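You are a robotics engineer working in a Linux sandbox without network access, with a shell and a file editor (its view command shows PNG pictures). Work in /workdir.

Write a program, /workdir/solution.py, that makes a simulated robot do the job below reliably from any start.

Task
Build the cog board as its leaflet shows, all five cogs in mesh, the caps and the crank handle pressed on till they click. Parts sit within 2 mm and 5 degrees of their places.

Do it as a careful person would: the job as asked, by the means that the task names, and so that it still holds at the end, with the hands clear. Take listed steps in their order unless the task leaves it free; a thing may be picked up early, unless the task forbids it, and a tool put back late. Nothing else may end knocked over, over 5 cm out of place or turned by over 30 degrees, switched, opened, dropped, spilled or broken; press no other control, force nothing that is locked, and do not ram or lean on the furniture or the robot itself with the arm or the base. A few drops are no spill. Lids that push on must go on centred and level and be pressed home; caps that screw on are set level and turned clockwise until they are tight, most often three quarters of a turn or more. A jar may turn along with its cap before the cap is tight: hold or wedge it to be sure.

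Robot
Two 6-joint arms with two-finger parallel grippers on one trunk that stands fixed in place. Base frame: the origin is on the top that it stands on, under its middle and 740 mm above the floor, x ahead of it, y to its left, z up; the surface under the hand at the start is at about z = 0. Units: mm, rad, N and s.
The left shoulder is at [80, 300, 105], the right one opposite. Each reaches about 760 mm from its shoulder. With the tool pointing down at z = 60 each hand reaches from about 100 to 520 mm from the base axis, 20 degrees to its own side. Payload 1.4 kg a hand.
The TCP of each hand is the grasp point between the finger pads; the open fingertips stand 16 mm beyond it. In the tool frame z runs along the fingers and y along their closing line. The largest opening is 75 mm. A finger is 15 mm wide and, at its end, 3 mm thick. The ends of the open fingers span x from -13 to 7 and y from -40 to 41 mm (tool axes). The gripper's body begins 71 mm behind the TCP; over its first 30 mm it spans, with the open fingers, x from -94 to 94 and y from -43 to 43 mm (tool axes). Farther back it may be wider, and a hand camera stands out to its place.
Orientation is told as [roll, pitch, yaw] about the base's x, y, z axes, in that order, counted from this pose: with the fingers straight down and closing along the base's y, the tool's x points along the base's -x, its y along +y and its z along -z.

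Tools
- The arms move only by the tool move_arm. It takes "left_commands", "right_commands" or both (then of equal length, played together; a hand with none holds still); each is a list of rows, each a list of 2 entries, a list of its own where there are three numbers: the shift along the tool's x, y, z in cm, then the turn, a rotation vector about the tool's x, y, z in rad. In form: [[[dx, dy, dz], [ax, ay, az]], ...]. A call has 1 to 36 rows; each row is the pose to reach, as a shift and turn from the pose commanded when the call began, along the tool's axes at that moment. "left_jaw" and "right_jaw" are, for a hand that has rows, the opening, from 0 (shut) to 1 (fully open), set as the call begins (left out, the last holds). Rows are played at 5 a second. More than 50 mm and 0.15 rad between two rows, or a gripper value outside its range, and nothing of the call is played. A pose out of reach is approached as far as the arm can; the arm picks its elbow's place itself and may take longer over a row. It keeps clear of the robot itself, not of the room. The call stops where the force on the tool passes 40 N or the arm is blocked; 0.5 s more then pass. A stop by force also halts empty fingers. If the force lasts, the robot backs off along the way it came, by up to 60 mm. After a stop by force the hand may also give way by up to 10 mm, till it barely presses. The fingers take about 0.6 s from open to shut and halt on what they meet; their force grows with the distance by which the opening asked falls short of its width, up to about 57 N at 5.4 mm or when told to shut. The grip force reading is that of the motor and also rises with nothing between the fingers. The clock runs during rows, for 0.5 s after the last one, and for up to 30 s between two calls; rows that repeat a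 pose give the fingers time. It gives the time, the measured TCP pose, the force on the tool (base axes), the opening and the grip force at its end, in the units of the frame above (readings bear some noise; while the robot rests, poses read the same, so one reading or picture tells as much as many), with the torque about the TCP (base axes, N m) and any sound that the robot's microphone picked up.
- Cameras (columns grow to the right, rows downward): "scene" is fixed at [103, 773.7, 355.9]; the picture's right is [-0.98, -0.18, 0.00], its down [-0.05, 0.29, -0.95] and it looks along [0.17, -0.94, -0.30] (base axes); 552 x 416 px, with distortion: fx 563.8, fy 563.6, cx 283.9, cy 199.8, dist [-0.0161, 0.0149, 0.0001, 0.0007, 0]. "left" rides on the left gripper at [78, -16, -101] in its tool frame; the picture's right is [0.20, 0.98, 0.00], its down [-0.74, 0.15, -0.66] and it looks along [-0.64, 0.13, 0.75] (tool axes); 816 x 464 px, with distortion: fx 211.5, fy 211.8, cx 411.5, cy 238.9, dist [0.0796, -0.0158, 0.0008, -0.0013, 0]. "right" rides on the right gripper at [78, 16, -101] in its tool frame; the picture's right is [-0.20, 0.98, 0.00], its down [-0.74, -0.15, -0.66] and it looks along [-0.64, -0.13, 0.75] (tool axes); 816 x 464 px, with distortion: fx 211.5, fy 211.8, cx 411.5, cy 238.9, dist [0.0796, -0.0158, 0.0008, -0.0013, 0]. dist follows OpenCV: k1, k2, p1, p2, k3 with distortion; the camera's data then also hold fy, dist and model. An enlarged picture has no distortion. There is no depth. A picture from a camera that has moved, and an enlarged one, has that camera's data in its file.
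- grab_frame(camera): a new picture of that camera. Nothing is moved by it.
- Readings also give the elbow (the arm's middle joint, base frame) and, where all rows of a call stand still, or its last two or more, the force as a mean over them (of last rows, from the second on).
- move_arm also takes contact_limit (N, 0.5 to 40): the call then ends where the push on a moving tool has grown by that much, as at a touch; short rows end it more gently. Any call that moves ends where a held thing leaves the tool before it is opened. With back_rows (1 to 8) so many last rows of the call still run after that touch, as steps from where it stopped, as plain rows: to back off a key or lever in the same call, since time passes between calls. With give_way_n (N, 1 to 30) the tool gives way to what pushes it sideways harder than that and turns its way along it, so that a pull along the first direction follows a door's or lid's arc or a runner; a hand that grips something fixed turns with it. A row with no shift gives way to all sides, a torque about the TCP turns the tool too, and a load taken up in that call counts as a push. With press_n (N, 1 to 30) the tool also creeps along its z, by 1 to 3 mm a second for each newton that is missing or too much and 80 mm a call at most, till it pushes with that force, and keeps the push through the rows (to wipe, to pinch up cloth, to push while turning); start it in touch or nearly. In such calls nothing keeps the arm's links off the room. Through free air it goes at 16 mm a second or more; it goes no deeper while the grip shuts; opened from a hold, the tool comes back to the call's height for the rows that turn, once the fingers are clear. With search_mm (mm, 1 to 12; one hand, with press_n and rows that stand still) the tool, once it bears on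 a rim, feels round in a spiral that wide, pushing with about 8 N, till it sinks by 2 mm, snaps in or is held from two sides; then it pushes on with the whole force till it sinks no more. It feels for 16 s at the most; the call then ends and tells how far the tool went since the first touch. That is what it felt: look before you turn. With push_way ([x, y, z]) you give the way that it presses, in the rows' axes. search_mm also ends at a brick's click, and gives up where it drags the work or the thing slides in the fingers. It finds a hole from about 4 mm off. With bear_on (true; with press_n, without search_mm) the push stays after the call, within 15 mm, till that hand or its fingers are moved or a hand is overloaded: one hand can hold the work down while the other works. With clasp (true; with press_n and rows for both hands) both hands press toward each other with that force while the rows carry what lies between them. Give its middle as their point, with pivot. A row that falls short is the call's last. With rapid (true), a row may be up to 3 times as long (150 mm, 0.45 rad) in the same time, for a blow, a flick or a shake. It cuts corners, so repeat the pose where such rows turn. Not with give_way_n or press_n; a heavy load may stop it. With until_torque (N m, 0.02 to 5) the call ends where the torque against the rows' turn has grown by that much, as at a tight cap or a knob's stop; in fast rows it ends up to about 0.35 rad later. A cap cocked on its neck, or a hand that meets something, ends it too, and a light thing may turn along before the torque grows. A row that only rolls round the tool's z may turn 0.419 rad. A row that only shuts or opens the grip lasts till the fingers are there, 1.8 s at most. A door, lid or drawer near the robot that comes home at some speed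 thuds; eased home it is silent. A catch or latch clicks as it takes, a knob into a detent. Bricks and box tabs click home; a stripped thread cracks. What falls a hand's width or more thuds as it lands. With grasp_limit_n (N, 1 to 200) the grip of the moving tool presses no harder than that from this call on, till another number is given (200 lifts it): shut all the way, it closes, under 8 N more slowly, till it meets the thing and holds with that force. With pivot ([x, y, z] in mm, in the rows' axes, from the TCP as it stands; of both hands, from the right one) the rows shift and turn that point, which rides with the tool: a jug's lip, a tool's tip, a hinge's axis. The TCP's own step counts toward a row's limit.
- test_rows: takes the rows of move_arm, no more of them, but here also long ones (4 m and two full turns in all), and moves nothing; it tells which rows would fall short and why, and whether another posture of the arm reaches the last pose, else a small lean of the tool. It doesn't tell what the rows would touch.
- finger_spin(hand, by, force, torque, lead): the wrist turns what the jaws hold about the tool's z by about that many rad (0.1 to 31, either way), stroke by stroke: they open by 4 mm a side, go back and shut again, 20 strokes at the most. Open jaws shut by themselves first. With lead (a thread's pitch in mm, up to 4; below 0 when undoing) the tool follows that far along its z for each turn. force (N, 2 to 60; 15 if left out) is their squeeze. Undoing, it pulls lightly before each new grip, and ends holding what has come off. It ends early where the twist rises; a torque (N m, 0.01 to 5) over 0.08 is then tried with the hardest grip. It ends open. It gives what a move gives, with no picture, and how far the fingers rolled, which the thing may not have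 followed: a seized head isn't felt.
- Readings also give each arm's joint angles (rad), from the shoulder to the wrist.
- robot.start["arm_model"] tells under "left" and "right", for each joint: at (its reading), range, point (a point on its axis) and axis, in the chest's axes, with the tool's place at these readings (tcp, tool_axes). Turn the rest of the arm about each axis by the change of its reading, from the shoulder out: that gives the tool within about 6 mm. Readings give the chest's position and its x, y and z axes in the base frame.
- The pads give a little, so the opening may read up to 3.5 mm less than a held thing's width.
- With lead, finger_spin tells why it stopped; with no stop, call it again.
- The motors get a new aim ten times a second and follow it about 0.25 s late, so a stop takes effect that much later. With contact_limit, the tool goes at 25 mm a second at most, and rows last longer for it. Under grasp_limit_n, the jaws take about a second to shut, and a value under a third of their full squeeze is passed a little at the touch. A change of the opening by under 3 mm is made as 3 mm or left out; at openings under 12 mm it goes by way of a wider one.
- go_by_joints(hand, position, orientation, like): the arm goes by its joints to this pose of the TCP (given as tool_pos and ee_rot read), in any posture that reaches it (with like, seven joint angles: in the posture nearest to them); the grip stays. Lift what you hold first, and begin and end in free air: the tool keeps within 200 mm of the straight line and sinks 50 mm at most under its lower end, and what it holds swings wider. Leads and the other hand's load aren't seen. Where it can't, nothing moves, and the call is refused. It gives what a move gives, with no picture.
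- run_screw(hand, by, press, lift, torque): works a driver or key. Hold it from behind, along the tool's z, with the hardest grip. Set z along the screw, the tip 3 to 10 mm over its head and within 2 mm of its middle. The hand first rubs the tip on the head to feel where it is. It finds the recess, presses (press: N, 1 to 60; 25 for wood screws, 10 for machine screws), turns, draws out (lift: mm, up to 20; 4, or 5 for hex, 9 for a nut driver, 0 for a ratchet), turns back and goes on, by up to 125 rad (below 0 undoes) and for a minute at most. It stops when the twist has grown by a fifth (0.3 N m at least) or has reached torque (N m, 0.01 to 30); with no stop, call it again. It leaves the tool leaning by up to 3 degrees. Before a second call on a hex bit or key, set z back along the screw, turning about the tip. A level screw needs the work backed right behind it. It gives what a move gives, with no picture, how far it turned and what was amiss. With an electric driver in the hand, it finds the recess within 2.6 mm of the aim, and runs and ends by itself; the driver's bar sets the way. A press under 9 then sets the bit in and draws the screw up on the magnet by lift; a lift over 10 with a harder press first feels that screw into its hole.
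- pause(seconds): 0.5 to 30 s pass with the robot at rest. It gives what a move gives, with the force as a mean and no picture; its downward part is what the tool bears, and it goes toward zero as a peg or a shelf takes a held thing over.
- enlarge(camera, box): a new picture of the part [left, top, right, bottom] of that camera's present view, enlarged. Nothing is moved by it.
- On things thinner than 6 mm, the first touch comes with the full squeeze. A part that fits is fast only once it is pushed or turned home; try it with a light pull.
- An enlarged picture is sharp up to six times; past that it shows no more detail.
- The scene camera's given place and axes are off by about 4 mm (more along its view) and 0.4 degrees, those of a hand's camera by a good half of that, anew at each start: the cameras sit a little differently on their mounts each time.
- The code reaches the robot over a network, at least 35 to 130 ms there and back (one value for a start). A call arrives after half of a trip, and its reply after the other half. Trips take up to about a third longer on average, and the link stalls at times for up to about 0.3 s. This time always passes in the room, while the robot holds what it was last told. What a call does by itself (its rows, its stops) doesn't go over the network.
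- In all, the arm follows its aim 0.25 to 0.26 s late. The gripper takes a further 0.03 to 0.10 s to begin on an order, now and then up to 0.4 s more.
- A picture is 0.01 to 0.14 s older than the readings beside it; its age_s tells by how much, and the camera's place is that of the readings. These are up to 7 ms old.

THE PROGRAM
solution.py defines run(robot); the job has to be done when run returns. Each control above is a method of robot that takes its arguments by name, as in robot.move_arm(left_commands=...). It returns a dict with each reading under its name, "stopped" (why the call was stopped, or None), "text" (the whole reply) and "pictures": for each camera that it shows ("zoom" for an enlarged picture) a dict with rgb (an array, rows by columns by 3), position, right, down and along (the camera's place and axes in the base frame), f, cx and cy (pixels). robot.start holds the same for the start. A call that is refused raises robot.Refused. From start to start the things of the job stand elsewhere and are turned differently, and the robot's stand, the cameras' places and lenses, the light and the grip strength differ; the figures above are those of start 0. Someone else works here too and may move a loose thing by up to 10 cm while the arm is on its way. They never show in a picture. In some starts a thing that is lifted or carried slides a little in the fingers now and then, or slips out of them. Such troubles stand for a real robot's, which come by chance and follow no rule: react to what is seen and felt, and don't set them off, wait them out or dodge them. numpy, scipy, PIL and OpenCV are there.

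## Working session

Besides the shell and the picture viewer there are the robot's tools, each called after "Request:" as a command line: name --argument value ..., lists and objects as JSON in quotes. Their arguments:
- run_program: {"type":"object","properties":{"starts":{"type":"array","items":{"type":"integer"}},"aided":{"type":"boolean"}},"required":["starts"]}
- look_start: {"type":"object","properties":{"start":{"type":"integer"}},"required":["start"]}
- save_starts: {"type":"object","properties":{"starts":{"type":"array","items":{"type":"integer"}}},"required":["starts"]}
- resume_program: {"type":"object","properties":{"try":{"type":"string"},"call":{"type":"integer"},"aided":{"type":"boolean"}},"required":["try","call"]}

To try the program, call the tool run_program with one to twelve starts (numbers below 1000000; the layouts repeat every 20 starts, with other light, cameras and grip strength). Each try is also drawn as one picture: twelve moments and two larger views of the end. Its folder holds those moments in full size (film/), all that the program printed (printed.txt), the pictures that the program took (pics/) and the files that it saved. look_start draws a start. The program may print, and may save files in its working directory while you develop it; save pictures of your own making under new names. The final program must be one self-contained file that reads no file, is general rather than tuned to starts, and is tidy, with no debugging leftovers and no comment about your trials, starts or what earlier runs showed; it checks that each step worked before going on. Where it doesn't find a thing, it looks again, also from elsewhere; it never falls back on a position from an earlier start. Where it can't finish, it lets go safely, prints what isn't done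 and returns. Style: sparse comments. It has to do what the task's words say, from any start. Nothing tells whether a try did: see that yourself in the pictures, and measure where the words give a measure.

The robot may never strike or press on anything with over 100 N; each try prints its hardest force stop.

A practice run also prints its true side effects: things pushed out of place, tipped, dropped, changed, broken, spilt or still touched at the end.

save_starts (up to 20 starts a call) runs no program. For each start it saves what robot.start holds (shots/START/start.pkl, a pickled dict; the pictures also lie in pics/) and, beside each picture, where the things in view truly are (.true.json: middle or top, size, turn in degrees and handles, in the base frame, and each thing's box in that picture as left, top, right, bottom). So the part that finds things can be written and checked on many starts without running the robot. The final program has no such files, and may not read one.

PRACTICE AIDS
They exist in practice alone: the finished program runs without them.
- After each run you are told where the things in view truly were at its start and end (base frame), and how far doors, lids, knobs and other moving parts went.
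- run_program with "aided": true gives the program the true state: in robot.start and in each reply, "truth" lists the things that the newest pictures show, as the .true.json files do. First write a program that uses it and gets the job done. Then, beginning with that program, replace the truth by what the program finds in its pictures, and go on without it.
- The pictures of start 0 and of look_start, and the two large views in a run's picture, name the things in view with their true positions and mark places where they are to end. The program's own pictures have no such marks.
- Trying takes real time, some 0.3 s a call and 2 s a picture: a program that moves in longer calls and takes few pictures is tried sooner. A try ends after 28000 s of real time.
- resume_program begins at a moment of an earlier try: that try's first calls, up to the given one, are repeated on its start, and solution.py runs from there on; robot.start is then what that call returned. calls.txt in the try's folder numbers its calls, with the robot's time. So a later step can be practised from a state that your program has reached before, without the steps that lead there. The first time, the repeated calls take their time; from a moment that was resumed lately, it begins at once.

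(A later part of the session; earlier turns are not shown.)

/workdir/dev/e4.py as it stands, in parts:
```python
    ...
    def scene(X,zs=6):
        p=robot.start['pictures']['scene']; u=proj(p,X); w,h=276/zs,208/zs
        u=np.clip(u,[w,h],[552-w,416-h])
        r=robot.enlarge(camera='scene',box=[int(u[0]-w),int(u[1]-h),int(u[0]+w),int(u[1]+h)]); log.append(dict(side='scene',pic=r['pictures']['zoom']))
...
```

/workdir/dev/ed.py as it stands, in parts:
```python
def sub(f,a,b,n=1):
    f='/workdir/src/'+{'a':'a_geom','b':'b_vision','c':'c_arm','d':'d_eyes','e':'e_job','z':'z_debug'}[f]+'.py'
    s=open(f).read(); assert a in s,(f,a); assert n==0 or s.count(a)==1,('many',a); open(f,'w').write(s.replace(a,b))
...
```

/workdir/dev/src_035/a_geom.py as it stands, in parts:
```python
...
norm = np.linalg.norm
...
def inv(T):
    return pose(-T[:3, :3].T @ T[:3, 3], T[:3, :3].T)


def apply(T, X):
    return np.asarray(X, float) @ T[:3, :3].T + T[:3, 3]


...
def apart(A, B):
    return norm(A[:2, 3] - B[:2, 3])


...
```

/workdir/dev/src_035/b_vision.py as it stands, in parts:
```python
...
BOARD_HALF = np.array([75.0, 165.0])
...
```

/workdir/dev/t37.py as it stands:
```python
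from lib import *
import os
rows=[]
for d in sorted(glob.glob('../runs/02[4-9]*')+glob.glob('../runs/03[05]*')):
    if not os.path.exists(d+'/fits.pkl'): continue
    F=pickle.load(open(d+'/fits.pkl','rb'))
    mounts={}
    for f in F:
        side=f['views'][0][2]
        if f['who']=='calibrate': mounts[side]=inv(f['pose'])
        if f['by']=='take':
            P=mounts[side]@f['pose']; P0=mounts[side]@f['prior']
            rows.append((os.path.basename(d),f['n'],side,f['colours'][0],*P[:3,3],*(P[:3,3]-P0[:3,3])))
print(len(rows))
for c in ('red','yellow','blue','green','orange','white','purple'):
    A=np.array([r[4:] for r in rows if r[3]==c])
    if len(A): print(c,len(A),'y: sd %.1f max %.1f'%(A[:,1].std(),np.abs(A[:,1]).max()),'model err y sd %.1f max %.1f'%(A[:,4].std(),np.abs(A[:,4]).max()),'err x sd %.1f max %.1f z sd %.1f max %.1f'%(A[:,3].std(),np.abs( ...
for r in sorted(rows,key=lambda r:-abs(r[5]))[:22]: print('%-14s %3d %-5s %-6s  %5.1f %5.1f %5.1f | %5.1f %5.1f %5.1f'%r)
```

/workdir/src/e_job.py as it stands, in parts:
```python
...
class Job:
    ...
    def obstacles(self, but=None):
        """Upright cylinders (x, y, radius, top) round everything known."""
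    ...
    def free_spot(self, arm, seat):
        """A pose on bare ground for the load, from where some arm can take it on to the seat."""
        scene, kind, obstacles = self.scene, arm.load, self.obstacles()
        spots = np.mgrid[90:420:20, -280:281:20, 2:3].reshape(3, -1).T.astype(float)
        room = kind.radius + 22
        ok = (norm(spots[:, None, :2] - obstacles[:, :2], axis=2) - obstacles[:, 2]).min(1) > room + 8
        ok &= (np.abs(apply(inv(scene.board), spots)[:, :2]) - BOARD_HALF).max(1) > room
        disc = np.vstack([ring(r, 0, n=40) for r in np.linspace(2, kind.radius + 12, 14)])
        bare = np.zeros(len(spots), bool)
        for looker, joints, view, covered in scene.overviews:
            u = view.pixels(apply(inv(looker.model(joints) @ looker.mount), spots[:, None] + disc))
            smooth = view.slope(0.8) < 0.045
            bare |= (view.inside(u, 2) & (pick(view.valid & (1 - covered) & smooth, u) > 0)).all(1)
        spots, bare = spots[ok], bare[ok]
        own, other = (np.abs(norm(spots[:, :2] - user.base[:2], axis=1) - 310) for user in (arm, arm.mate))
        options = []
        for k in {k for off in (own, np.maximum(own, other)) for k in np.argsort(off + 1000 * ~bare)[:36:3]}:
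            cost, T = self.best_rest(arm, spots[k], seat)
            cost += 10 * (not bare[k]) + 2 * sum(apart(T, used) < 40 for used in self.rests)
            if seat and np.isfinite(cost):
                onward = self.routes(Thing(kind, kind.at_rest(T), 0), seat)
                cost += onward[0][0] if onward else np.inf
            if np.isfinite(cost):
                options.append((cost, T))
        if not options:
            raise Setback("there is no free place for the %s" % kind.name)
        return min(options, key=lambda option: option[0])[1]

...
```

Request:
run_program --starts '[408,63,406,419,121,128]'

```text
start 408: the program ran to its end; ended at 477 s after 413 calls; force stops 0; side effects: none; picture: runs/036_start408/film.png
truly, at the start (base frame, mm): cog board middle [240.0, 70.0, 29.0], turned -90.0 degrees; red cog middle [225.0, 350.0, 17.0], turned 142.0 degrees; yellow cog middle [221.0, -192.0, 17.0], turned -160.0 degrees; blue cog middle [355.0, 345.0, 17.0], turned 68.0 degrees; green cog middle [217.0, -282.0, 17.0], turned -86.0 degrees; orange cog middle [310.0, -211.0, 17.0], turned -12.0 degrees; white peg cap middle [200.0, 437.0, 13.0], turned -90.0 degrees; white peg cap middle [260.0, 437.0, 13.0], turned -90.0 degrees; white peg cap middle [320.0, 437.0, 13.0], turned -90.0 degrees; white peg cap middle [301.0, -301.0, 13.0], turned -96.0 degrees; white peg cap middle [393.0, -215.0, 13.0], turned -96.0 degrees; purple crank handle middle [384.0, -304.0, 27.0], turned -96.0 degrees; small cog tray middle [301.0, -251.0, 6.0], turned -96.0 degrees; big cog tray middle [290.0, 375.0, 6.0], turned -90.0 degrees; cog board leaflet middle [540.0, 172.0, 133.0], turned -91.0 degrees
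truly, at the end (base frame, mm): cog board middle [240.0, 70.0, 29.0], turned -90.0 degrees; red cog middle [231.0, 161.0, 34.0], turned -91.0 degrees; yellow cog middle [259.0, 107.0, 34.0], turned -74.0 degrees; blue cog middle [231.0, 59.0, 34.0], turned -4.0 degrees; green cog middle [264.0, 7.0, 34.0], turned 29.0 degrees; orange cog middle [236.0, -42.0, 34.0], turned 41.0 degrees; white peg cap middle [231.0, 161.0, 57.0], turned 179.0 degrees; white peg cap middle [260.0, 107.0, 57.0], turned -161.0 degrees; white peg cap middle [232.0, 59.0, 57.0], turned -171.0 degrees; white peg cap middle [236.0, -42.0, 57.0], turned -35.0 degrees; purple crank handle middle [230.0, 134.0, 56.0], turned -13.0 degrees; big cog tray middle [290.0, 375.0, 6.0], turned -90.0 degrees; small cog tray middle [301.0, -251.0, 6.0], turned -96.0 degrees; cog board leaflet middle [540.0, 172.0, 133.0], turned -91.0 degrees
The cog board is built.
calls 413 cpu 24

start 63: the program ran to its end; ended at 481 s after 361 calls; force stops 0; side effects: none; picture: runs/036_start63/film.png
truly, at the start (base frame, mm): cog board middle [290.0, 120.0, 29.0], turned -90.0 degrees; red cog middle [275.0, 400.0, 17.0], turned 142.0 degrees; yellow cog middle [254.0, -150.0, 17.0], turned -151.0 degrees; blue cog middle [405.0, 395.0, 17.0], turned 68.0 degrees; green cog middle [274.0, -258.0, 17.0], turned -155.0 degrees; orange cog middle [344.0, -155.0, 17.0], turned -3.0 degrees; white peg cap middle [250.0, 487.0, 13.0], turned -90.0 degrees; white peg cap middle [310.0, 487.0, 13.0], turned -90.0 degrees; white peg cap middle [370.0, 487.0, 13.0], turned -90.0 degrees; white peg cap middle [348.0, -245.0, 13.0], turned -87.0 degrees; white peg cap middle [427.0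, -146.0, 13.0], turned -87.0 degrees; purple crank handle middle [431.0, -236.0, 27.0], turned -87.0 degrees; small cog tray middle [341.0, -195.0, 6.0], turned -87.0 degrees; big cog tray middle [340.0, 425.0, 6.0], turned -90.0 degrees; cog board leaflet middle [598.0, 232.0, 133.0], turned -90.0 degrees
truly, at the end (base frame, mm): cog board middle [219.0, 110.0, 29.0], turned -88.0 degrees; red cog middle [207.0, 200.0, 34.0], turned -88.0 degrees; yellow cog middle [237.0, 148.0, 34.0], turned -162.0 degrees; blue cog middle [211.0, 98.0, 34.0], turned -55.0 degrees; green cog middle [246.0, 48.0, 34.0], turned -40.0 degrees; orange cog middle [219.0, -2.0, 34.0], turned 42.0 degrees; white peg cap middle [211.0, 98.0, 57.0], turned 173.0 degrees; white peg cap middle [207.0, 201.0, 57.0], turned -158.0 degrees; white peg cap middle [237.0, 148.0, 57.0], turned -159.0 degrees; white peg cap middle [245.0, 48.0, 57.0], turned -28.0 degrees; purple crank handle middle [208.0, 174.0, 56.0], turned -16.0 degrees; big cog tray middle [340.0, 425.0, 6.0], turned -90.0 degrees; small cog tray middle [341.0, -195.0, 6.0], turned -87.0 degrees; cog board leaflet middle [598.0, 232.0, 133.0], turned -90.0 degrees
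The cog board is built.
calls 361 cpu 23

start 406: the program ran to its end; ended at 477 s after 360 calls; force stops 0; side effects: none; picture: runs/036_start406/film.png
truly, at the start (base frame, mm): cog board middle [290.0, -30.0, 29.0], turned -90.0 degrees; red cog middle [275.0, 250.0, 17.0], turned 142.0 degrees; yellow cog middle [261.0, -284.0, 17.0], turned -150.0 degrees; blue cog middle [405.0, 245.0, 17.0], turned 68.0 degrees; orange cog middle [351.0, -288.0, 17.0], turned -2.0 degrees; white peg cap middle [250.0, 337.0, 13.0], turned -90.0 degrees; white peg cap middle [310.0, 337.0, 13.0], turned -90.0 degrees; white peg cap middle [370.0, 337.0, 13.0], turned -90.0 degrees; white peg cap middle [358.0, -378.0, 13.0], turned -86.0 degrees; white peg cap middle [434.0, -277.0, 13.0], turned -86.0 degrees; purple crank handle middle [440.0, -367.0, 27.0], turned -86.0 degrees; big cog tray middle [340.0, 275.0, 6.0], turned -90.0 degrees; small cog tray middle [349.0, -328.0, 6.0], turned -86.0 degrees; cog board leaflet middle [600.0, 78.0, 133.0], turned -88.0 degrees
truly, at the end (base frame, mm): cog board middle [290.0, -30.0, 29.0], turned -90.0 degrees; red cog middle [281.0, 61.0, 34.0], turned -90.0 degrees; yellow cog middle [309.0, 7.0, 34.0], turned -29.0 degrees; blue cog middle [281.0, -41.0, 34.0], turned 21.0 degrees; green cog middle [314.0, -93.0, 34.0], turned -80.0 degrees; orange cog middle [286.0, -142.0, 34.0], turned 42.0 degrees; white peg cap middle [281.0, 61.0, 57.0], turned -151.0 degrees; white peg cap middle [310.0, 7.0, 57.0], turned -159.0 degrees; white peg cap middle [282.0, -41.0, 57.0], turned -152.0 degrees; white peg cap middle [286.0, -142.0, 57.0], turned -35.0 degrees; white peg cap middle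 [314.0, -93.0, 57.0], turned -47.0 degrees; purple crank handle middle [281.0, 34.0, 56.0], turned -3.0 degrees; small cog tray middle [349.0, -328.0, 6.0], turned -86.0 degrees; big cog tray middle [340.0, 275.0, 6.0], turned -90.0 degrees
The cog board is built.
calls 360 cpu 21

start 419: the program ran to its end; ended at 423 s after 350 calls; force stops 0; side effects: none; picture: runs/036_start419/film.png
truly, at the start (base frame, mm): cog board middle [290.0, -230.0, 29.0], turned -90.0 degrees; red cog middle [275.0, 50.0, 17.0], turned 142.0 degrees; yellow cog middle [163.0, -495.0, 13.0], turned 155.0 degrees; blue cog middle [405.0, 45.0, 17.0], turned 68.0 degrees; green cog middle [49.0, -479.0, 13.0], turned -140.0 degrees; orange cog middle [364.0, -499.0, 17.0], turned 3.0 degrees; white peg cap middle [250.0, 137.0, 13.0], turned -90.0 degrees; white peg cap middle [310.0, 137.0, 13.0], turned -90.0 degrees; white peg cap middle [370.0, 137.0, 13.0], turned -90.0 degrees; white peg cap middle [378.0, -588.0, 13.0], turned -81.0 degrees; white peg cap middle [445.0, -481.0, 13.0], turned -81.0 degrees; purple crank handle middle [459.0, -570.0, 27.0], turned -81.0 degrees; small cog tray middle [365.0, -539.0, 6.0], turned -81.0 degrees; big cog tray middle [340.0, 75.0, 6.0], turned -90.0 degrees; cog board leaflet middle [595.0, -58.0, 133.0], turned -89.0 degrees
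truly, at the end (base frame, mm): cog board middle [290.0, -230.0, 29.0], turned -90.0 degrees; red cog middle [280.0, -139.0, 34.0], turned -92.0 degrees; yellow cog middle [310.0, -193.0, 34.0], turned 153.0 degrees; blue cog middle [281.0, -242.0, 34.0], turned 47.0 degrees; green cog middle [314.0, -293.0, 34.0], turned -79.0 degrees; orange cog middle [286.0, -341.0, 34.0], turned 12.0 degrees; white peg cap middle [281.0, -139.0, 57.0], turned -119.0 degrees; white peg cap middle [310.0, -193.0, 57.0], turned -131.0 degrees; white peg cap middle [282.0, -241.0, 57.0], turned -141.0 degrees; white peg cap middle [286.0, -342.0, 57.0], turned -52.0 degrees; white peg cap middle [314.0, -293.0, 57.0], turned 8.0 degrees; purple crank handle middle [279.0, -166.0, 56.0], turned -10.0 degrees; small cog tray middle [365.0, -539.0, 6.0], turned -81.0 degrees; big cog tray middle [340.0, 75.0, 6.0], turned -90.0 degrees
The cog board is built.
calls 350 cpu 19

start 121: the program ran to its end; ended at 543 s after 426 calls; force stops 0; side effects: none; picture: runs/036_start121/film.png
truly, at the start (base frame, mm): cog board middle [240.0, 20.0, 29.0], turned -90.0 degrees; red cog middle [225.0, 300.0, 17.0], turned 142.0 degrees; yellow cog middle [205.0, -265.0, 17.0], turned -146.0 degrees; blue cog middle [355.0, 295.0, 17.0], turned 68.0 degrees; green cog middle [222.0, -353.0, 17.0], turned -72.0 degrees; orange cog middle [296.0, -263.0, 17.0], turned 2.0 degrees; white peg cap middle [200.0, 387.0, 13.0], turned -90.0 degrees; white peg cap middle [260.0, 387.0, 13.0], turned -90.0 degrees; white peg cap middle [320.0, 387.0, 13.0], turned -90.0 degrees; white peg cap middle [308.0, -352.0, 13.0], turned -82.0 degrees; white peg cap middle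 [377.0, -247.0, 13.0], turned -82.0 degrees; purple crank handle middle [389.0, -336.0, 27.0], turned -82.0 degrees; small cog tray middle [296.0, -303.0, 6.0], turned -82.0 degrees; big cog tray middle [290.0, 325.0, 6.0], turned -90.0 degrees; cog board leaflet middle [552.0, 176.0, 133.0], turned -88.0 degrees
truly, at the end (base frame, mm): cog board middle [240.0, 20.0, 29.0], turned -90.0 degrees; red cog middle [231.0, 111.0, 34.0], turned -91.0 degrees; yellow cog middle [259.0, 57.0, 34.0], turned -28.0 degrees; blue cog middle [231.0, 9.0, 34.0], turned 72.0 degrees; green cog middle [264.0, -43.0, 34.0], turned 66.0 degrees; orange cog middle [236.0, -91.0, 34.0], turned 40.0 degrees; white peg cap middle [260.0, 57.0, 57.0], turned 169.0 degrees; white peg cap middle [231.0, 111.0, 57.0], turned -173.0 degrees; white peg cap middle [232.0, 9.0, 57.0], turned -172.0 degrees; white peg cap middle [236.0, -92.0, 57.0], turned -13.0 degrees; white peg cap middle [264.0, -43.0, 57.0], turned -29.0 degrees; purple crank handle middle [230.0, 84.0, 56.0], turned 19.0 degrees; big cog tray middle [290.0, 325.0, 6.0], turned -90.0 degrees; small cog tray middle [298.0, -298.0, 6.0], turned -82.0 degrees; cog board leaflet middle [552.0, 176.0, 133.0], turned -88.0 degrees
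scenario {'drop': {'6': [0.0, 90, 1.1, 0], '10': [0.0, 100, 0.8, 0]}}
the left arm was stopped: out of reach
test drop
the handle has slipped out
The cog board is built.
calls 426 cpu 26

start 128: the program ran to its end; ended at 664 s after 551 calls; force stops 0; side effects: none; picture: runs/036_start128/film.png
truly, at the start (base frame, mm): cog board middle [240.0, 70.0, 29.0], turned -90.0 degrees; red cog middle [225.0, 350.0, 17.0], turned 142.0 degrees; yellow cog middle [221.0, -192.0, 17.0], turned -160.0 degrees; blue cog middle [355.0, 345.0, 17.0], turned 68.0 degrees; green cog middle [217.0, -282.0, 17.0], turned -86.0 degrees; orange cog middle [310.0, -211.0, 17.0], turned -12.0 degrees; white peg cap middle [200.0, 437.0, 13.0], turned -90.0 degrees; white peg cap middle [260.0, 437.0, 13.0], turned -90.0 degrees; white peg cap middle [320.0, 437.0, 13.0], turned -90.0 degrees; white peg cap middle [301.0, -301.0, 13.0], turned -96.0 degrees; white peg cap middle [393.0, -215.0, 13.0], turned -96.0 degrees; purple crank handle middle [384.0, -304.0, 27.0], turned -96.0 degrees; small cog tray middle [301.0, -251.0, 6.0], turned -96.0 degrees; big cog tray middle [290.0, 375.0, 6.0], turned -90.0 degrees; cog board leaflet middle [540.0, 172.0, 133.0], turned -91.0 degrees
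truly, at the end (base frame, mm): cog board middle [240.0, 70.0, 29.0], turned -90.0 degrees; red cog middle [231.0, 161.0, 34.0], turned -90.0 degrees; yellow cog middle [260.0, 107.0, 34.0], turned -74.0 degrees; white peg cap middle [260.0, 107.0, 57.0], turned -180.0 degrees; white peg cap middle [231.0, 161.0, 57.0], turned -160.0 degrees; purple crank handle middle [149.0, -92.0, 9.0], turned -149.0 degrees; big cog tray middle [290.0, 375.0, 6.0], turned -90.0 degrees; small cog tray middle [301.0, -250.0, 6.0], turned -96.0 degrees; cog board leaflet middle [540.0, 172.0, 133.0], turned -91.0 degrees
scenario {'drop': {'9': [0.0, 85, 1.1, 0.5], '10': [0.0, 95, 0.9, 1.0]}}
test drop
the cap has slipped out
test drop
the handle has slipped out
the handle is out of reach
the handle is out of reach
the handle is out of reach
the handle is out of reach
the handle is out of reach
the handle is out of reach
the handle is out of reach
the handle is out of reach
the handle is out of reach
Not done: handle
calls 551 cpu 42
```

```bash
cd /workdir/runs; grep -H "leant\|blocked" 036*/log.txt | cut -c1-230; grep -n -B3 -A2 "SETBACK the left" 036_start121/log.txt | cut -c1-240; echo; sed -n '/===== handle/,$p' 036_start128/log.txt | grep -v "board \(left\|right\)" | cut -c1-200 | head -50; cd ../dev; sed -i "s#glob.glob('../runs/02\[4-9\]\*')+glob.glob('../runs/03\[05\]\*')#glob.glob('../runs/'+sys.argv[1]+'*')#" t37.py; python3 t37.py 036 | head -14; grep -h " grip " ../runs/036*/log.txt | awk '{print}' | cut -c1-80 | head -30
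```

```text
179-[225 273s] measure cap 0.97 [174] [201.3  386.74   4.76] lean 0.2 [0.05 0.08 0.31]
180-[227 276s] grip cap 18.70 [ 0.07 -0.98 17.91]
181-[228 279s] REPLY None ["left hand out of reach, approached as far as the arm can: row 14 (row 14: the arm would meet the robot's body; short by 0.0 mm and 0.122 rad)"] 18.70
182:[228 279s] SETBACK the left arm was stopped: out of reach
183-[235 290s] load cap 0.92 [78] surprise 1.1 [ 1.27 -0.02  0.02  0.01 -0.06 -0.02] [0.08 0.09 0.4 ]
184-[235 290s] board left True [359  76  83] [359  76  88] doubt 2.3 surprise 1.2 [0.04 0.05 0.06]

[425 501s] ===== handle
[425 501s] route handle 2.8 right 0 0.42 [ 385.4  -306.74    2.  ]
[428 504s] measure handle 0.97 [217] [ 383.97 -303.75    4.48] lean 0.5 [0.06 0.32 0.5 ]
[430 506s] measure handle 0.98 [254] [ 383.99 -304.14    3.91] lean 0.7 [0.05 0.16 0.32]
[432 509s] grip handle 16.40 [14.34 -0.1  41.64]
[433 514s] TESTDROP handle [ 384.24 -304.04   95.  ] 0.90
[435 517s] SETBACK test drop
[442 529s] route handle 13.4 right 45 0.60 [ 405.46 -280.65   10.97]
[445 532s] measure handle 0.98 [224] [ 406.47 -284.     13.32] lean 89.2 [0.06 0.19 0.47]
[445 532s] route handle 13.4 right 30 0.60 [ 406.47 -284.     13.32]
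[448 535s] measure handle 0.98 [221] [ 406.15 -283.07   12.56] lean 89.5 [0.06 0.2  0.48]
[450 537s] measure handle 0.94 [214] [ 405.45 -283.21   13.73] lean 89.5 [0.07 0.07 0.44]
[452 540s] grip handle 16.20 [-24.48   2.38  26.64]
[456 544s] spot [130.   -80.     3.22] lean 0.16 slant 0.96
[458 555s] load handle 0.90 [147] surprise 0.6 [ 0.68  0.12 -0.02 -0.01 -0.14 -0.18] [0.1  0.07 0.53]
[460 558s] rest [131.65 -77.84   7.99] lean 8.4 [ 0.8 -2.2 11.6]
[463 563s] route handle 1.4 left 285 0.15 [130.   -80.     3.22]
[467 572s] measure handle 0.36 [187] [139.01 -79.59   1.86] lean 2.1 [0.15 0.67 1.47]
[467 572s] measure handle 0.98 [206] [135.36 -73.83   8.61] lean 90.1 [0.08 0.49 0.91]
[467 572s] measure handle 0.55 [206] [ 158.71 -117.24    5.36] lean 104.8 [0.12 0.35 0.61]
[467 572s] SETBACK the handle is out of reach
[483 593s] measure handle 0.97 [223] [137.47 -72.05   7.54] lean 87.5 [0.1  0.25 0.49]
[483 593s] SETBACK the handle is out of reach
[492 602s] measure handle 0.98 [221] [137.16 -72.2    7.16] lean 87.5 [0.1  0.25 0.51]
[492 602s] SETBACK the handle is out of reach
[501 610s] measure handle 0.96 [222] [137.11 -72.21   7.13] lean 87.7 [0.1  0.25 0.49]
[501 610s] SETBACK the handle is out of reach
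[510 619s] measure handle 0.95 [224] [137.44 -71.76   6.33] lean 86.9 [0.11 0.27 0.56]
[510 619s] SETBACK the handle is out of reach
[519 628s] measure handle 0.96 [220] [136.97 -71.83   6.63] lean 87.5 [0.09 0.24 0.47]
[519 628s] SETBACK the handle is out of reach
[528 636s] measure handle 0.95 [222] [137.31 -71.81   6.55] lean 88.0 [0.09 0.22 0.46]
[528 636s] SETBACK the handle is out of reach
[537 645s] measure handle 0.94 [223] [137.26 -71.99   6.32] lean 86.9 [0.11 0.26 0.56]
[537 645s] SETBACK the handle is out of reach
[546 654s] measure handle 0.97 [222] [137.35 -71.71   5.94] lean 87.1 [0.1  0.31 0.59]
[546 654s] SETBACK the handle is out of reach
75
red 9 y: sd 3.2 max 6.9 model err y sd 1.1 max 1.9 err x sd 0.7 max 1.4 z sd 0.4 max 1.0
yellow 6 y: sd 0.9 max 2.2 model err y sd 0.8 max 1.7 err x sd 1.0 max 2.0 z sd 0.4 max 0.7
blue 6 y: sd 1.3 max 2.3 model err y sd 0.7 max 1.6 err x sd 0.5 max 0.8 z sd 0.5 max 1.2
green 6 y: sd 0.8 max 1.6 model err y sd 0.5 max 0.7 err x sd 0.3 max 0.8 z sd 0.4 max 0.7
orange 6 y: sd 0.5 max 0.8 model err y sd 0.4 max 1.2 err x sd 0.6 max 1.1 z sd 0.5 max 0.8
white 32 y: sd 1.2 max 2.1 model err y sd 0.5 max 1.0 err x sd 0.5 max 1.3 z sd 0.4 max 0.9
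purple 10 y: sd 1.4 max 2.7 model err y sd 0.6 max 1.5 err x sd 0.5 max 0.9 z sd 0.7 max 1.5
036_start408    49 left  red       0.1  -6.9  42.3 |   0.1  -1.9   0.0
036_start406    61 left  red      -1.1   4.3  43.5 |  -1.1   1.9  -0.2
036_start63     46 left  red       1.4  -3.9  42.8 |  -0.0  -1.1   0.2
036_start121    47 left  red      -0.2   3.8  43.0 |  -0.3   1.2  -0.4
036_start128   450 right purple  -12.6   2.7  43.0 |  -0.1   0.2  -1.4
036_start406   337 right purple   22.7  -2.3  61.2 |   0.5   0.0   0.2
[50 66s] grip red cog 20.40 [ 0.23 -0.24 29.79]
[80 100s] grip yellow cog 20.60 [ 5.33 -0.24 28.99]
[109 140s] grip blue cog 20.60 [ 3.96  0.21 30.48]
[139 173s] grip green cog 19.70 [ 2.2   0.61 29.48]
[165 206s] grip orange cog 19.70 [ 2.9   0.03 30.41]
[195 239s] grip cap 18.70 [ 0.21 -0.01 18.69]
[227 276s] grip cap 18.70 [ 0.07 -0.98 17.91]
[256 314s] grip cap 18.50 [ 1.   -0.37 19.24]
[285 350s] grip cap 18.70 [ 4.69 -0.38 19.98]
[315 383s] grip cap 18.20 [ 1.6   1.19 19.29]
[336 409s] grip handle 16.30 [13.17 -0.54 41.06]
[353 440s] grip handle 16.30 [29.25  2.28 19.97]
[388 484s] grip handle 16.30 [-24.34   1.03  27.7 ]
[410 520s] grip handle 16.60 [ 9.5  -0.66 43.04]
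[51 68s] grip red cog 19.30 [ 0.12 -0.18 29.62]
[106 102s] grip red cog 20.60 [ 0.12 -0.   29.4 ]
[140 138s] grip yellow cog 20.60 [ 5.63  0.36 30.07]
[169 175s] grip blue cog 19.50 [ 2.65 -0.37 29.9 ]
[199 209s] grip green cog 19.50 [ 2.78  0.06 29.8 ]
[225 243s] grip orange cog 19.30 [ 3.41 -0.3  29.65]
[256 280s] grip cap 18.70 [-0.28  0.09 18.55]
[281 309s] grip cap 18.90 [-0.04 -0.46 18.66]
[306 341s] grip cap 18.70 [ 1.58 -0.66 19.72]
[332 378s] grip cap 18.90 [ 5.3  -0.28 19.75]
[363 412s] grip cap 18.70 [ 1.44 -0.9  18.84]
[382 443s] grip cap 18.90 [-6.49 -0.06 13.36]
[404 478s] grip cap 18.70 [ 1.25  0.6  19.49]
[432 509s] grip handle 16.40 [14.34 -0.1  41.64]
[452 540s] grip handle 16.20 [-24.48   2.38  26.64]
[63 95s] grip red cog 20.60 [ 0.17  0.79 28.7 ]
```

View /workdir/runs/036_start128/film.png

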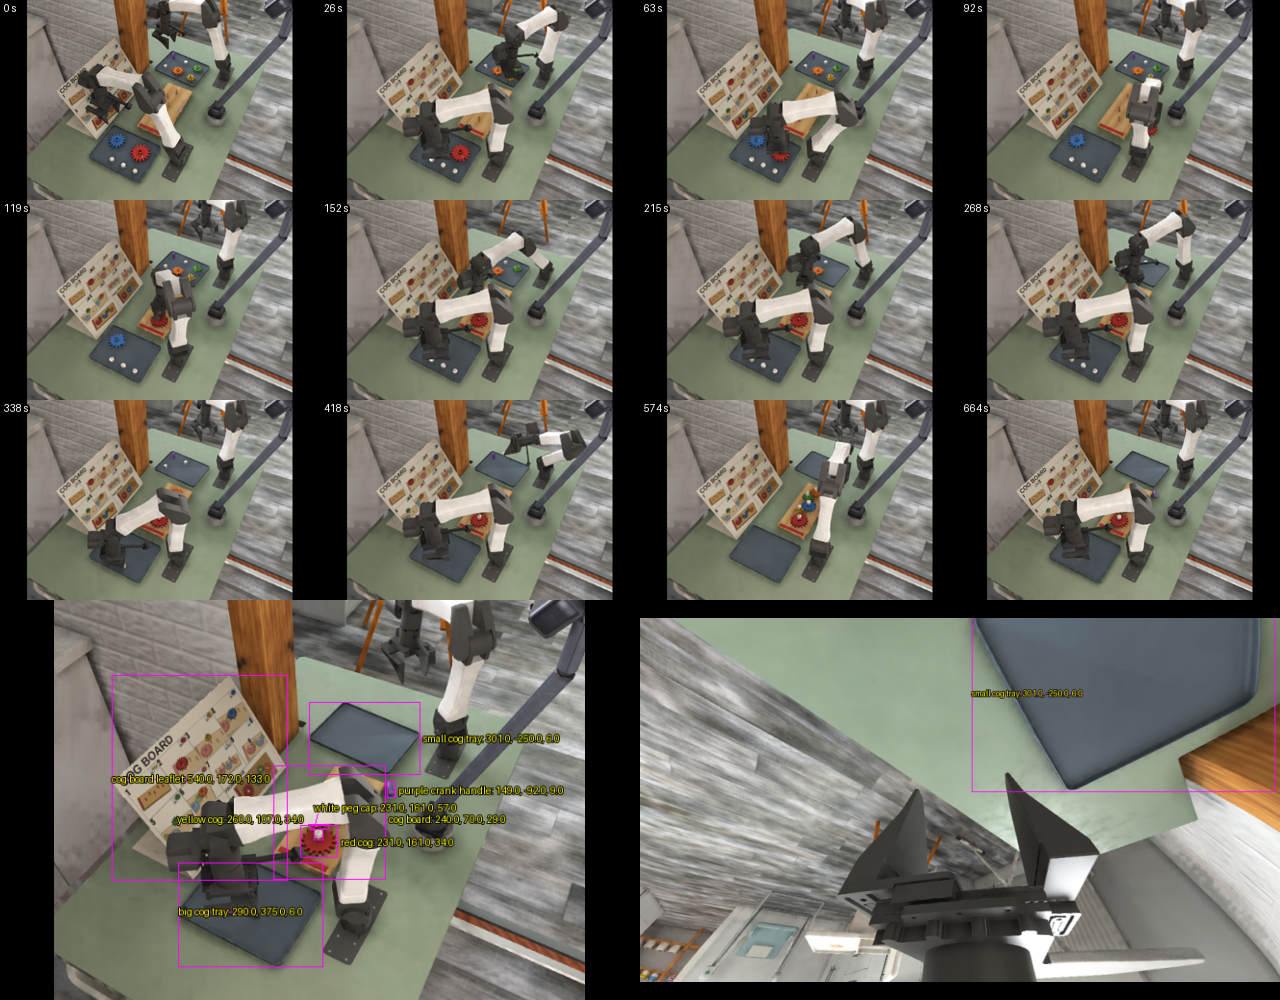

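```bash
cd /workdir/dev; python3 - <<'E'
from ed import *
sub('e','''        room = kind.radius + 22
        ok = (norm(spots[:, None, :2] - obstacles[:, :2], axis=2) - obstacles[:, 2]).min(1) > room + 8
        ok &= (np.abs(apply(inv(scene.board), spots)[:, :2]) - BOARD_HALF).max(1) > room
''','''        room = np.minimum((norm(spots[:, None, :2] - obstacles[:, :2], axis=2) - obstacles[:, 2]).min(1) - 8,
                          (np.abs(apply(inv(scene.board), spots)[:, :2]) - BOARD_HALF).max(1))
        spots, room = spots[room > kind.radius + 22], room[room > kind.radius + 22]
''')
sub('e','''        spots, bare = spots[ok], bare[ok]
''','')
sub('e','''            cost += 10 * (not bare[k]) + 2 * sum(apart(T, used) < 40 for used in self.rests)
''','''            cost += 10 * (not bare[k]) + max(kind.height + 20 - room[k], 0) / 10
            cost += 2 * sum(apart(T, used) < 40 for used in self.rests)
''')
E
./build.sh; grep -n -A32 "def free_spot" ../src/e_job.py
```

```text
1960 solution.py
278:    def free_spot(self, arm, seat):
279-        """A pose on bare ground for the load, from where some arm can take it on to the seat."""
280-        scene, kind, obstacles = self.scene, arm.load, self.obstacles()
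281-        spots = np.mgrid[90:420:20, -280:281:20, 2:3].reshape(3, -1).T.astype(float)
282-        room = np.minimum((norm(spots[:, None, :2] - obstacles[:, :2], axis=2) - obstacles[:, 2]).min(1) - 8,
283-                          (np.abs(apply(inv(scene.board), spots)[:, :2]) - BOARD_HALF).max(1))
284-        spots, room = spots[room > kind.radius + 22], room[room > kind.radius + 22]
285-        disc = np.vstack([ring(r, 0, n=40) for r in np.linspace(2, kind.radius + 12, 14)])
286-        bare = np.zeros(len(spots), bool)
287-        for looker, joints, view, covered in scene.overviews:
288-            u = view.pixels(apply(inv(looker.model(joints) @ looker.mount), spots[:, None] + disc))
289-            smooth = view.slope(0.8) < 0.045
290-            bare |= (view.inside(u, 2) & (pick(view.valid & (1 - covered) & smooth, u) > 0)).all(1)
291-        own, other = (np.abs(norm(spots[:, :2] - user.base[:2], axis=1) - 310) for user in (arm, arm.mate))
292-        options = []
293-        for k in {k for off in (own, np.maximum(own, other)) for k in np.argsort(off + 1000 * ~bare)[:36:3]}:
294-            cost, T = self.best_rest(arm, spots[k], seat)
295-            cost += 10 * (not bare[k]) + max(kind.height + 20 - room[k], 0) / 10
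296-            cost += 2 * sum(apart(T, used) < 40 for used in self.rests)
297-            if seat and np.isfinite(cost):
298-                onward = self.routes(Thing(kind, kind.at_rest(T), 0), seat)
299-                cost += onward[0][0] if onward else np.inf
300-            if np.isfinite(cost):
301-                options.append((cost, T))
302-        if not options:
303-            raise Setback("there is no free place for the %s" % kind.name)
304-        return min(options, key=lambda option: option[0])[1]
305-
306-    # handling
307-
308-    def fetch(self, thing, seat):
309-        """Picks a thing up, if possible with a grip that can also put it into its seat."""
310-        scene, kind = self.scene, thing.kind
```

Request:
run_program --starts '[128,122,123,423,430]'

```text
start 128: the program ran to its end; ended at 618 s after 525 calls; force stops 0; side effects: none; picture: runs/037_start128/film.png
truly, at the start (base frame, mm): cog board middle [240.0, 70.0, 29.0], turned -90.0 degrees; red cog middle [225.0, 350.0, 17.0], turned 142.0 degrees; yellow cog middle [221.0, -192.0, 17.0], turned -160.0 degrees; blue cog middle [355.0, 345.0, 17.0], turned 68.0 degrees; green cog middle [217.0, -282.0, 17.0], turned -86.0 degrees; orange cog middle [310.0, -211.0, 17.0], turned -12.0 degrees; white peg cap middle [200.0, 437.0, 13.0], turned -90.0 degrees; white peg cap middle [260.0, 437.0, 13.0], turned -90.0 degrees; white peg cap middle [320.0, 437.0, 13.0], turned -90.0 degrees; white peg cap middle [301.0, -301.0, 13.0], turned -96.0 degrees; white peg cap middle [393.0, -215.0, 13.0], turned -96.0 degrees; purple crank handle middle [384.0, -304.0, 27.0], turned -96.0 degrees; small cog tray middle [301.0, -251.0, 6.0], turned -96.0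 degrees; big cog tray middle [290.0, 375.0, 6.0], turned -90.0 degrees; cog board leaflet middle [540.0, 172.0, 133.0], turned -91.0 degrees
truly, at the end (base frame, mm): cog board middle [240.0, 70.0, 29.0], turned -90.0 degrees; red cog middle [231.0, 161.0, 34.0], turned -90.0 degrees; yellow cog middle [260.0, 107.0, 34.0], turned -73.0 degrees; blue cog middle [231.0, 59.0, 34.0], turned -5.0 degrees; green cog middle [264.0, 6.0, 34.0], turned 30.0 degrees; orange cog middle [236.0, -41.0, 34.0], turned 40.0 degrees; white peg cap middle [232.0, 59.0, 57.0], turned 170.0 degrees; white peg cap middle [231.0, 161.0, 57.0], turned -161.0 degrees; white peg cap middle [260.0, 107.0, 57.0], turned -162.0 degrees; white peg cap middle [236.0, -42.0, 57.0], turned -19.0 degrees; purple crank handle middle [231.0, 134.0, 56.0], turned 148.0 degrees; big cog tray middle [290.0, 375.0, 6.0], turned -90.0 degrees; small cog tray middle [301.0, -247.0, 6.0], turned -96.0 degrees; cog board leaflet middle [540.0, 172.0, 133.0], turned -91.0 degrees
scenario {'drop': {'9': [0.0, 85, 1.1, 0.5], '10': [0.0, 95, 0.9, 1.0]}}
test drop
the cap has slipped out
test drop
the handle has slipped out
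The cog board is built.
calls 525 cpu 39

start 122: the program ran to its end; ended at 536 s after 406 calls; force stops 0; side effects: none; picture: runs/037_start122/film.png
truly, at the start (base frame, mm): cog board middle [290.0, -130.0, 29.0], turned -90.0 degrees; red cog middle [275.0, 150.0, 17.0], turned 142.0 degrees; yellow cog middle [259.0, -473.0, 17.0], turned 162.0 degrees; blue cog middle [405.0, 145.0, 17.0], turned 68.0 degrees; green cog middle [149.0, -405.0, 13.0], turned 4.0 degrees; orange cog middle [353.0, -406.0, 17.0], turned -1.0 degrees; white peg cap middle [250.0, 237.0, 13.0], turned -90.0 degrees; white peg cap middle [310.0, 237.0, 13.0], turned -90.0 degrees; white peg cap middle [370.0, 237.0, 13.0], turned -90.0 degrees; white peg cap middle [360.0, -496.0, 13.0], turned -85.0 degrees; white peg cap middle [435.0, -395.0, 13.0], turned -85.0 degrees; purple crank handle middle [443.0, -484.0, 27.0], turned -85.0 degrees; big cog tray middle [340.0, 175.0, 6.0], turned -90.0 degrees; small cog tray middle [351.0, -447.0, 6.0], turned -85.0 degrees; cog board leaflet middle [595.0, 16.0, 133.0], turned -93.0 degrees
truly, at the end (base frame, mm): cog board middle [290.0, -130.0, 29.0], turned -90.0 degrees; red cog middle [280.0, -39.0, 34.0], turned -91.0 degrees; yellow cog middle [309.0, -93.0, 34.0], turned -73.0 degrees; blue cog middle [281.0, -141.0, 34.0], turned 47.0 degrees; green cog middle [314.0, -192.0, 34.0], turned 171.0 degrees; orange cog middle [286.0, -242.0, 34.0], turned 46.0 degrees; white peg cap middle [282.0, -141.0, 57.0], turned -151.0 degrees; white peg cap middle [310.0, -93.0, 57.0], turned -129.0 degrees; white peg cap middle [281.0, -39.0, 57.0], turned -128.0 degrees; white peg cap middle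 [314.0, -193.0, 57.0], turned -14.0 degrees; white peg cap middle [286.0, -242.0, 57.0], turned -6.0 degrees; purple crank handle middle [280.0, -66.0, 56.0], turned -5.0 degrees; small cog tray middle [352.0, -451.0, 6.0], turned -85.0 degrees; big cog tray middle [340.0, 175.0, 6.0], turned -90.0 degrees
scenario {'drop': {'8': [0.0, 85, 1.1, 1.57], '10': [0.0, 100, 0.8, -1.57]}}
the green cog is not between the fingers
test drop
the cap has slipped out
the right arm fell short of its aim
The cog board is built.
calls 406 cpu 22

start 123: the program ran to its end; ended at 629 s after 462 calls; force stops 0; side effects: none; picture: runs/037_start123/film.png
truly, at the start (base frame, mm): cog board middle [290.0, 120.0, 29.0], turned -90.0 degrees; red cog middle [275.0, 400.0, 17.0], turned 142.0 degrees; yellow cog middle [254.0, -150.0, 17.0], turned -151.0 degrees; blue cog middle [405.0, 395.0, 17.0], turned 68.0 degrees; green cog middle [274.0, -258.0, 17.0], turned -155.0 degrees; orange cog middle [344.0, -155.0, 17.0], turned -3.0 degrees; white peg cap middle [250.0, 487.0, 13.0], turned -90.0 degrees; white peg cap middle [310.0, 487.0, 13.0], turned -90.0 degrees; white peg cap middle [370.0, 487.0, 13.0], turned -90.0 degrees; white peg cap middle [348.0, -245.0, 13.0], turned -87.0 degrees; white peg cap middle [427.0, -146.0, 13.0], turned -87.0 degrees; purple crank handle middle [431.0, -236.0, 27.0], turned -87.0 degrees; small cog tray middle [341.0, -195.0, 6.0], turned -87.0 degrees; big cog tray middle [340.0, 425.0, 6.0], turned -90.0 degrees; cog board leaflet middle [598.0, 232.0, 133.0], turned -90.0 degrees
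truly, at the end (base frame, mm): cog board middle [290.0, 120.0, 29.0], turned -90.0 degrees; red cog middle [281.0, 211.0, 34.0], turned -93.0 degrees; yellow cog middle [309.0, 157.0, 34.0], turned -163.0 degrees; blue cog middle [282.0, 108.0, 34.0], turned -31.0 degrees; green cog middle [314.0, 57.0, 34.0], turned -79.0 degrees; orange cog middle [286.0, 8.0, 34.0], turned 42.0 degrees; white peg cap middle [310.0, 157.0, 57.0], turned -179.0 degrees; white peg cap middle [281.0, 211.0, 57.0], turned -109.0 degrees; white peg cap middle [282.0, 109.0, 57.0], turned 136.0 degrees; white peg cap middle [286.0, 8.0, 57.0], turned -17.0 degrees; purple crank handle middle [279.0, 185.0, 56.0], turned 53.0 degrees; big cog tray middle [340.0, 425.0, 6.0], turned -90.0 degrees; small cog tray middle [341.0, -195.0, 6.0], turned -87.0 degrees; cog board leaflet middle [598.0, 232.0, 133.0], turned -90.0 degrees
scenario {'drop': {'5': [0.0, 85, 1.1, -1.0], '10': [0.0, 95, 0.9, 3.1]}}
the orange cog does not go down its peg
test drop
the cap has slipped out
test drop
the handle has slipped out
The cog board is built.
calls 462 cpu 38

start 423: the program ran to its end; ended at 461 s after 368 calls; force stops 0; side effects: none; picture: runs/037_start423/film.png
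truly, at the start (base frame, mm): cog board middle [290.0, 120.0, 29.0], turned -90.0 degrees; red cog middle [275.0, 400.0, 17.0], turned 142.0 degrees; yellow cog middle [254.0, -150.0, 17.0], turned -151.0 degrees; blue cog middle [405.0, 395.0, 17.0], turned 68.0 degrees; green cog middle [274.0, -258.0, 17.0], turned -155.0 degrees; orange cog middle [344.0, -155.0, 17.0], turned -3.0 degrees; white peg cap middle [250.0, 487.0, 13.0], turned -90.0 degrees; white peg cap middle [310.0, 487.0, 13.0], turned -90.0 degrees; white peg cap middle [370.0, 487.0, 13.0], turned -90.0 degrees; white peg cap middle [348.0, -245.0, 13.0], turned -87.0 degrees; white peg cap middle [427.0, -146.0, 13.0], turned -87.0 degrees; purple crank handle middle [431.0, -236.0, 27.0], turned -87.0 degrees; small cog tray middle [341.0, -195.0, 6.0], turned -87.0 degrees; big cog tray middle [340.0, 425.0, 6.0], turned -90.0 degrees; cog board leaflet middle [598.0, 232.0, 133.0], turned -90.0 degrees
truly, at the end (base frame, mm): cog board middle [290.0, 120.0, 29.0], turned -90.0 degrees; red cog middle [281.0, 211.0, 34.0], turned -92.0 degrees; yellow cog middle [310.0, 157.0, 34.0], turned -119.0 degrees; blue cog middle [281.0, 108.0, 34.0], turned -56.0 degrees; green cog middle [314.0, 57.0, 34.0], turned -114.0 degrees; orange cog middle [286.0, 9.0, 34.0], turned 10.0 degrees; white peg cap middle [281.0, 211.0, 57.0], turned -161.0 degrees; white peg cap middle [282.0, 109.0, 57.0], turned -162.0 degrees; white peg cap middle [310.0, 157.0, 57.0], turned -148.0 degrees; white peg cap middle [286.0, 8.0, 57.0], turned -50.0 degrees; purple crank handle middle [280.0, 185.0, 56.0], turned 1.0 degrees; big cog tray middle [340.0, 425.0, 6.0], turned -90.0 degrees; small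 cog tray middle [341.0, -195.0, 6.0], turned -87.0 degrees; cog board leaflet middle [598.0, 232.0, 133.0], turned -90.0 degrees
the yellow cog is not between the fingers
The cog board is built.
calls 368 cpu 25

start 430: the program ran to its end; ended at 477 s after 388 calls; force stops 0; side effects: none; picture: runs/037_start430/film.png
truly, at the start (base frame, mm): cog board middle [290.0, 20.0, 29.0], turned -90.0 degrees; red cog middle [275.0, 300.0, 17.0], turned 142.0 degrees; yellow cog middle [138.0, -244.0, 13.0], turned 91.0 degrees; blue cog middle [405.0, 295.0, 17.0], turned 68.0 degrees; green cog middle [254.0, -288.0, 17.0], turned 85.0 degrees; orange cog middle [355.0, -265.0, 17.0], turned -6.0 degrees; white peg cap middle [250.0, 387.0, 13.0], turned -90.0 degrees; white peg cap middle [310.0, 387.0, 13.0], turned -90.0 degrees; white peg cap middle [370.0, 387.0, 13.0], turned -90.0 degrees; white peg cap middle [355.0, -355.0, 13.0], turned -90.0 degrees; white peg cap middle [438.0, -260.0, 13.0], turned -90.0 degrees; purple crank handle middle [438.0, -350.0, 27.0], turned -90.0 degrees; small cog tray middle [350.0, -305.0, 6.0], turned -90.0 degrees; big cog tray middle [340.0, 325.0, 6.0], turned -90.0 degrees; cog board leaflet middle [588.0, 153.0, 133.0], turned -91.0 degrees
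truly, at the end (base frame, mm): cog board middle [290.0, 20.0, 29.0], turned -90.0 degrees; red cog middle [281.0, 111.0, 34.0], turned -91.0 degrees; yellow cog middle [309.0, 57.0, 34.0], turned 156.0 degrees; blue cog middle [281.0, 9.0, 34.0], turned 18.0 degrees; green cog middle [314.0, -43.0, 34.0], turned -147.0 degrees; orange cog middle [286.0, -92.0, 34.0], turned 8.0 degrees; white peg cap middle [282.0, 9.0, 57.0], turned -168.0 degrees; white peg cap middle [281.0, 111.0, 57.0], turned -150.0 degrees; white peg cap middle [310.0, 57.0, 57.0], turned -151.0 degrees; white peg cap middle [286.0, -92.0, 57.0], turned -21.0 degrees; purple crank handle middle [280.0, 84.0, 56.0], turned -7.0 degrees; big cog tray middle [340.0, 325.0, 6.0], turned -90.0 degrees; small cog tray middle [350.0, -305.0, 6.0], turned -90.0 degrees; cog board leaflet middle [588.0, 153.0, 133.0], turned -91.0 degrees
the green cog is not between the fingers
The cog board is built.
calls 388 cpu 25
```

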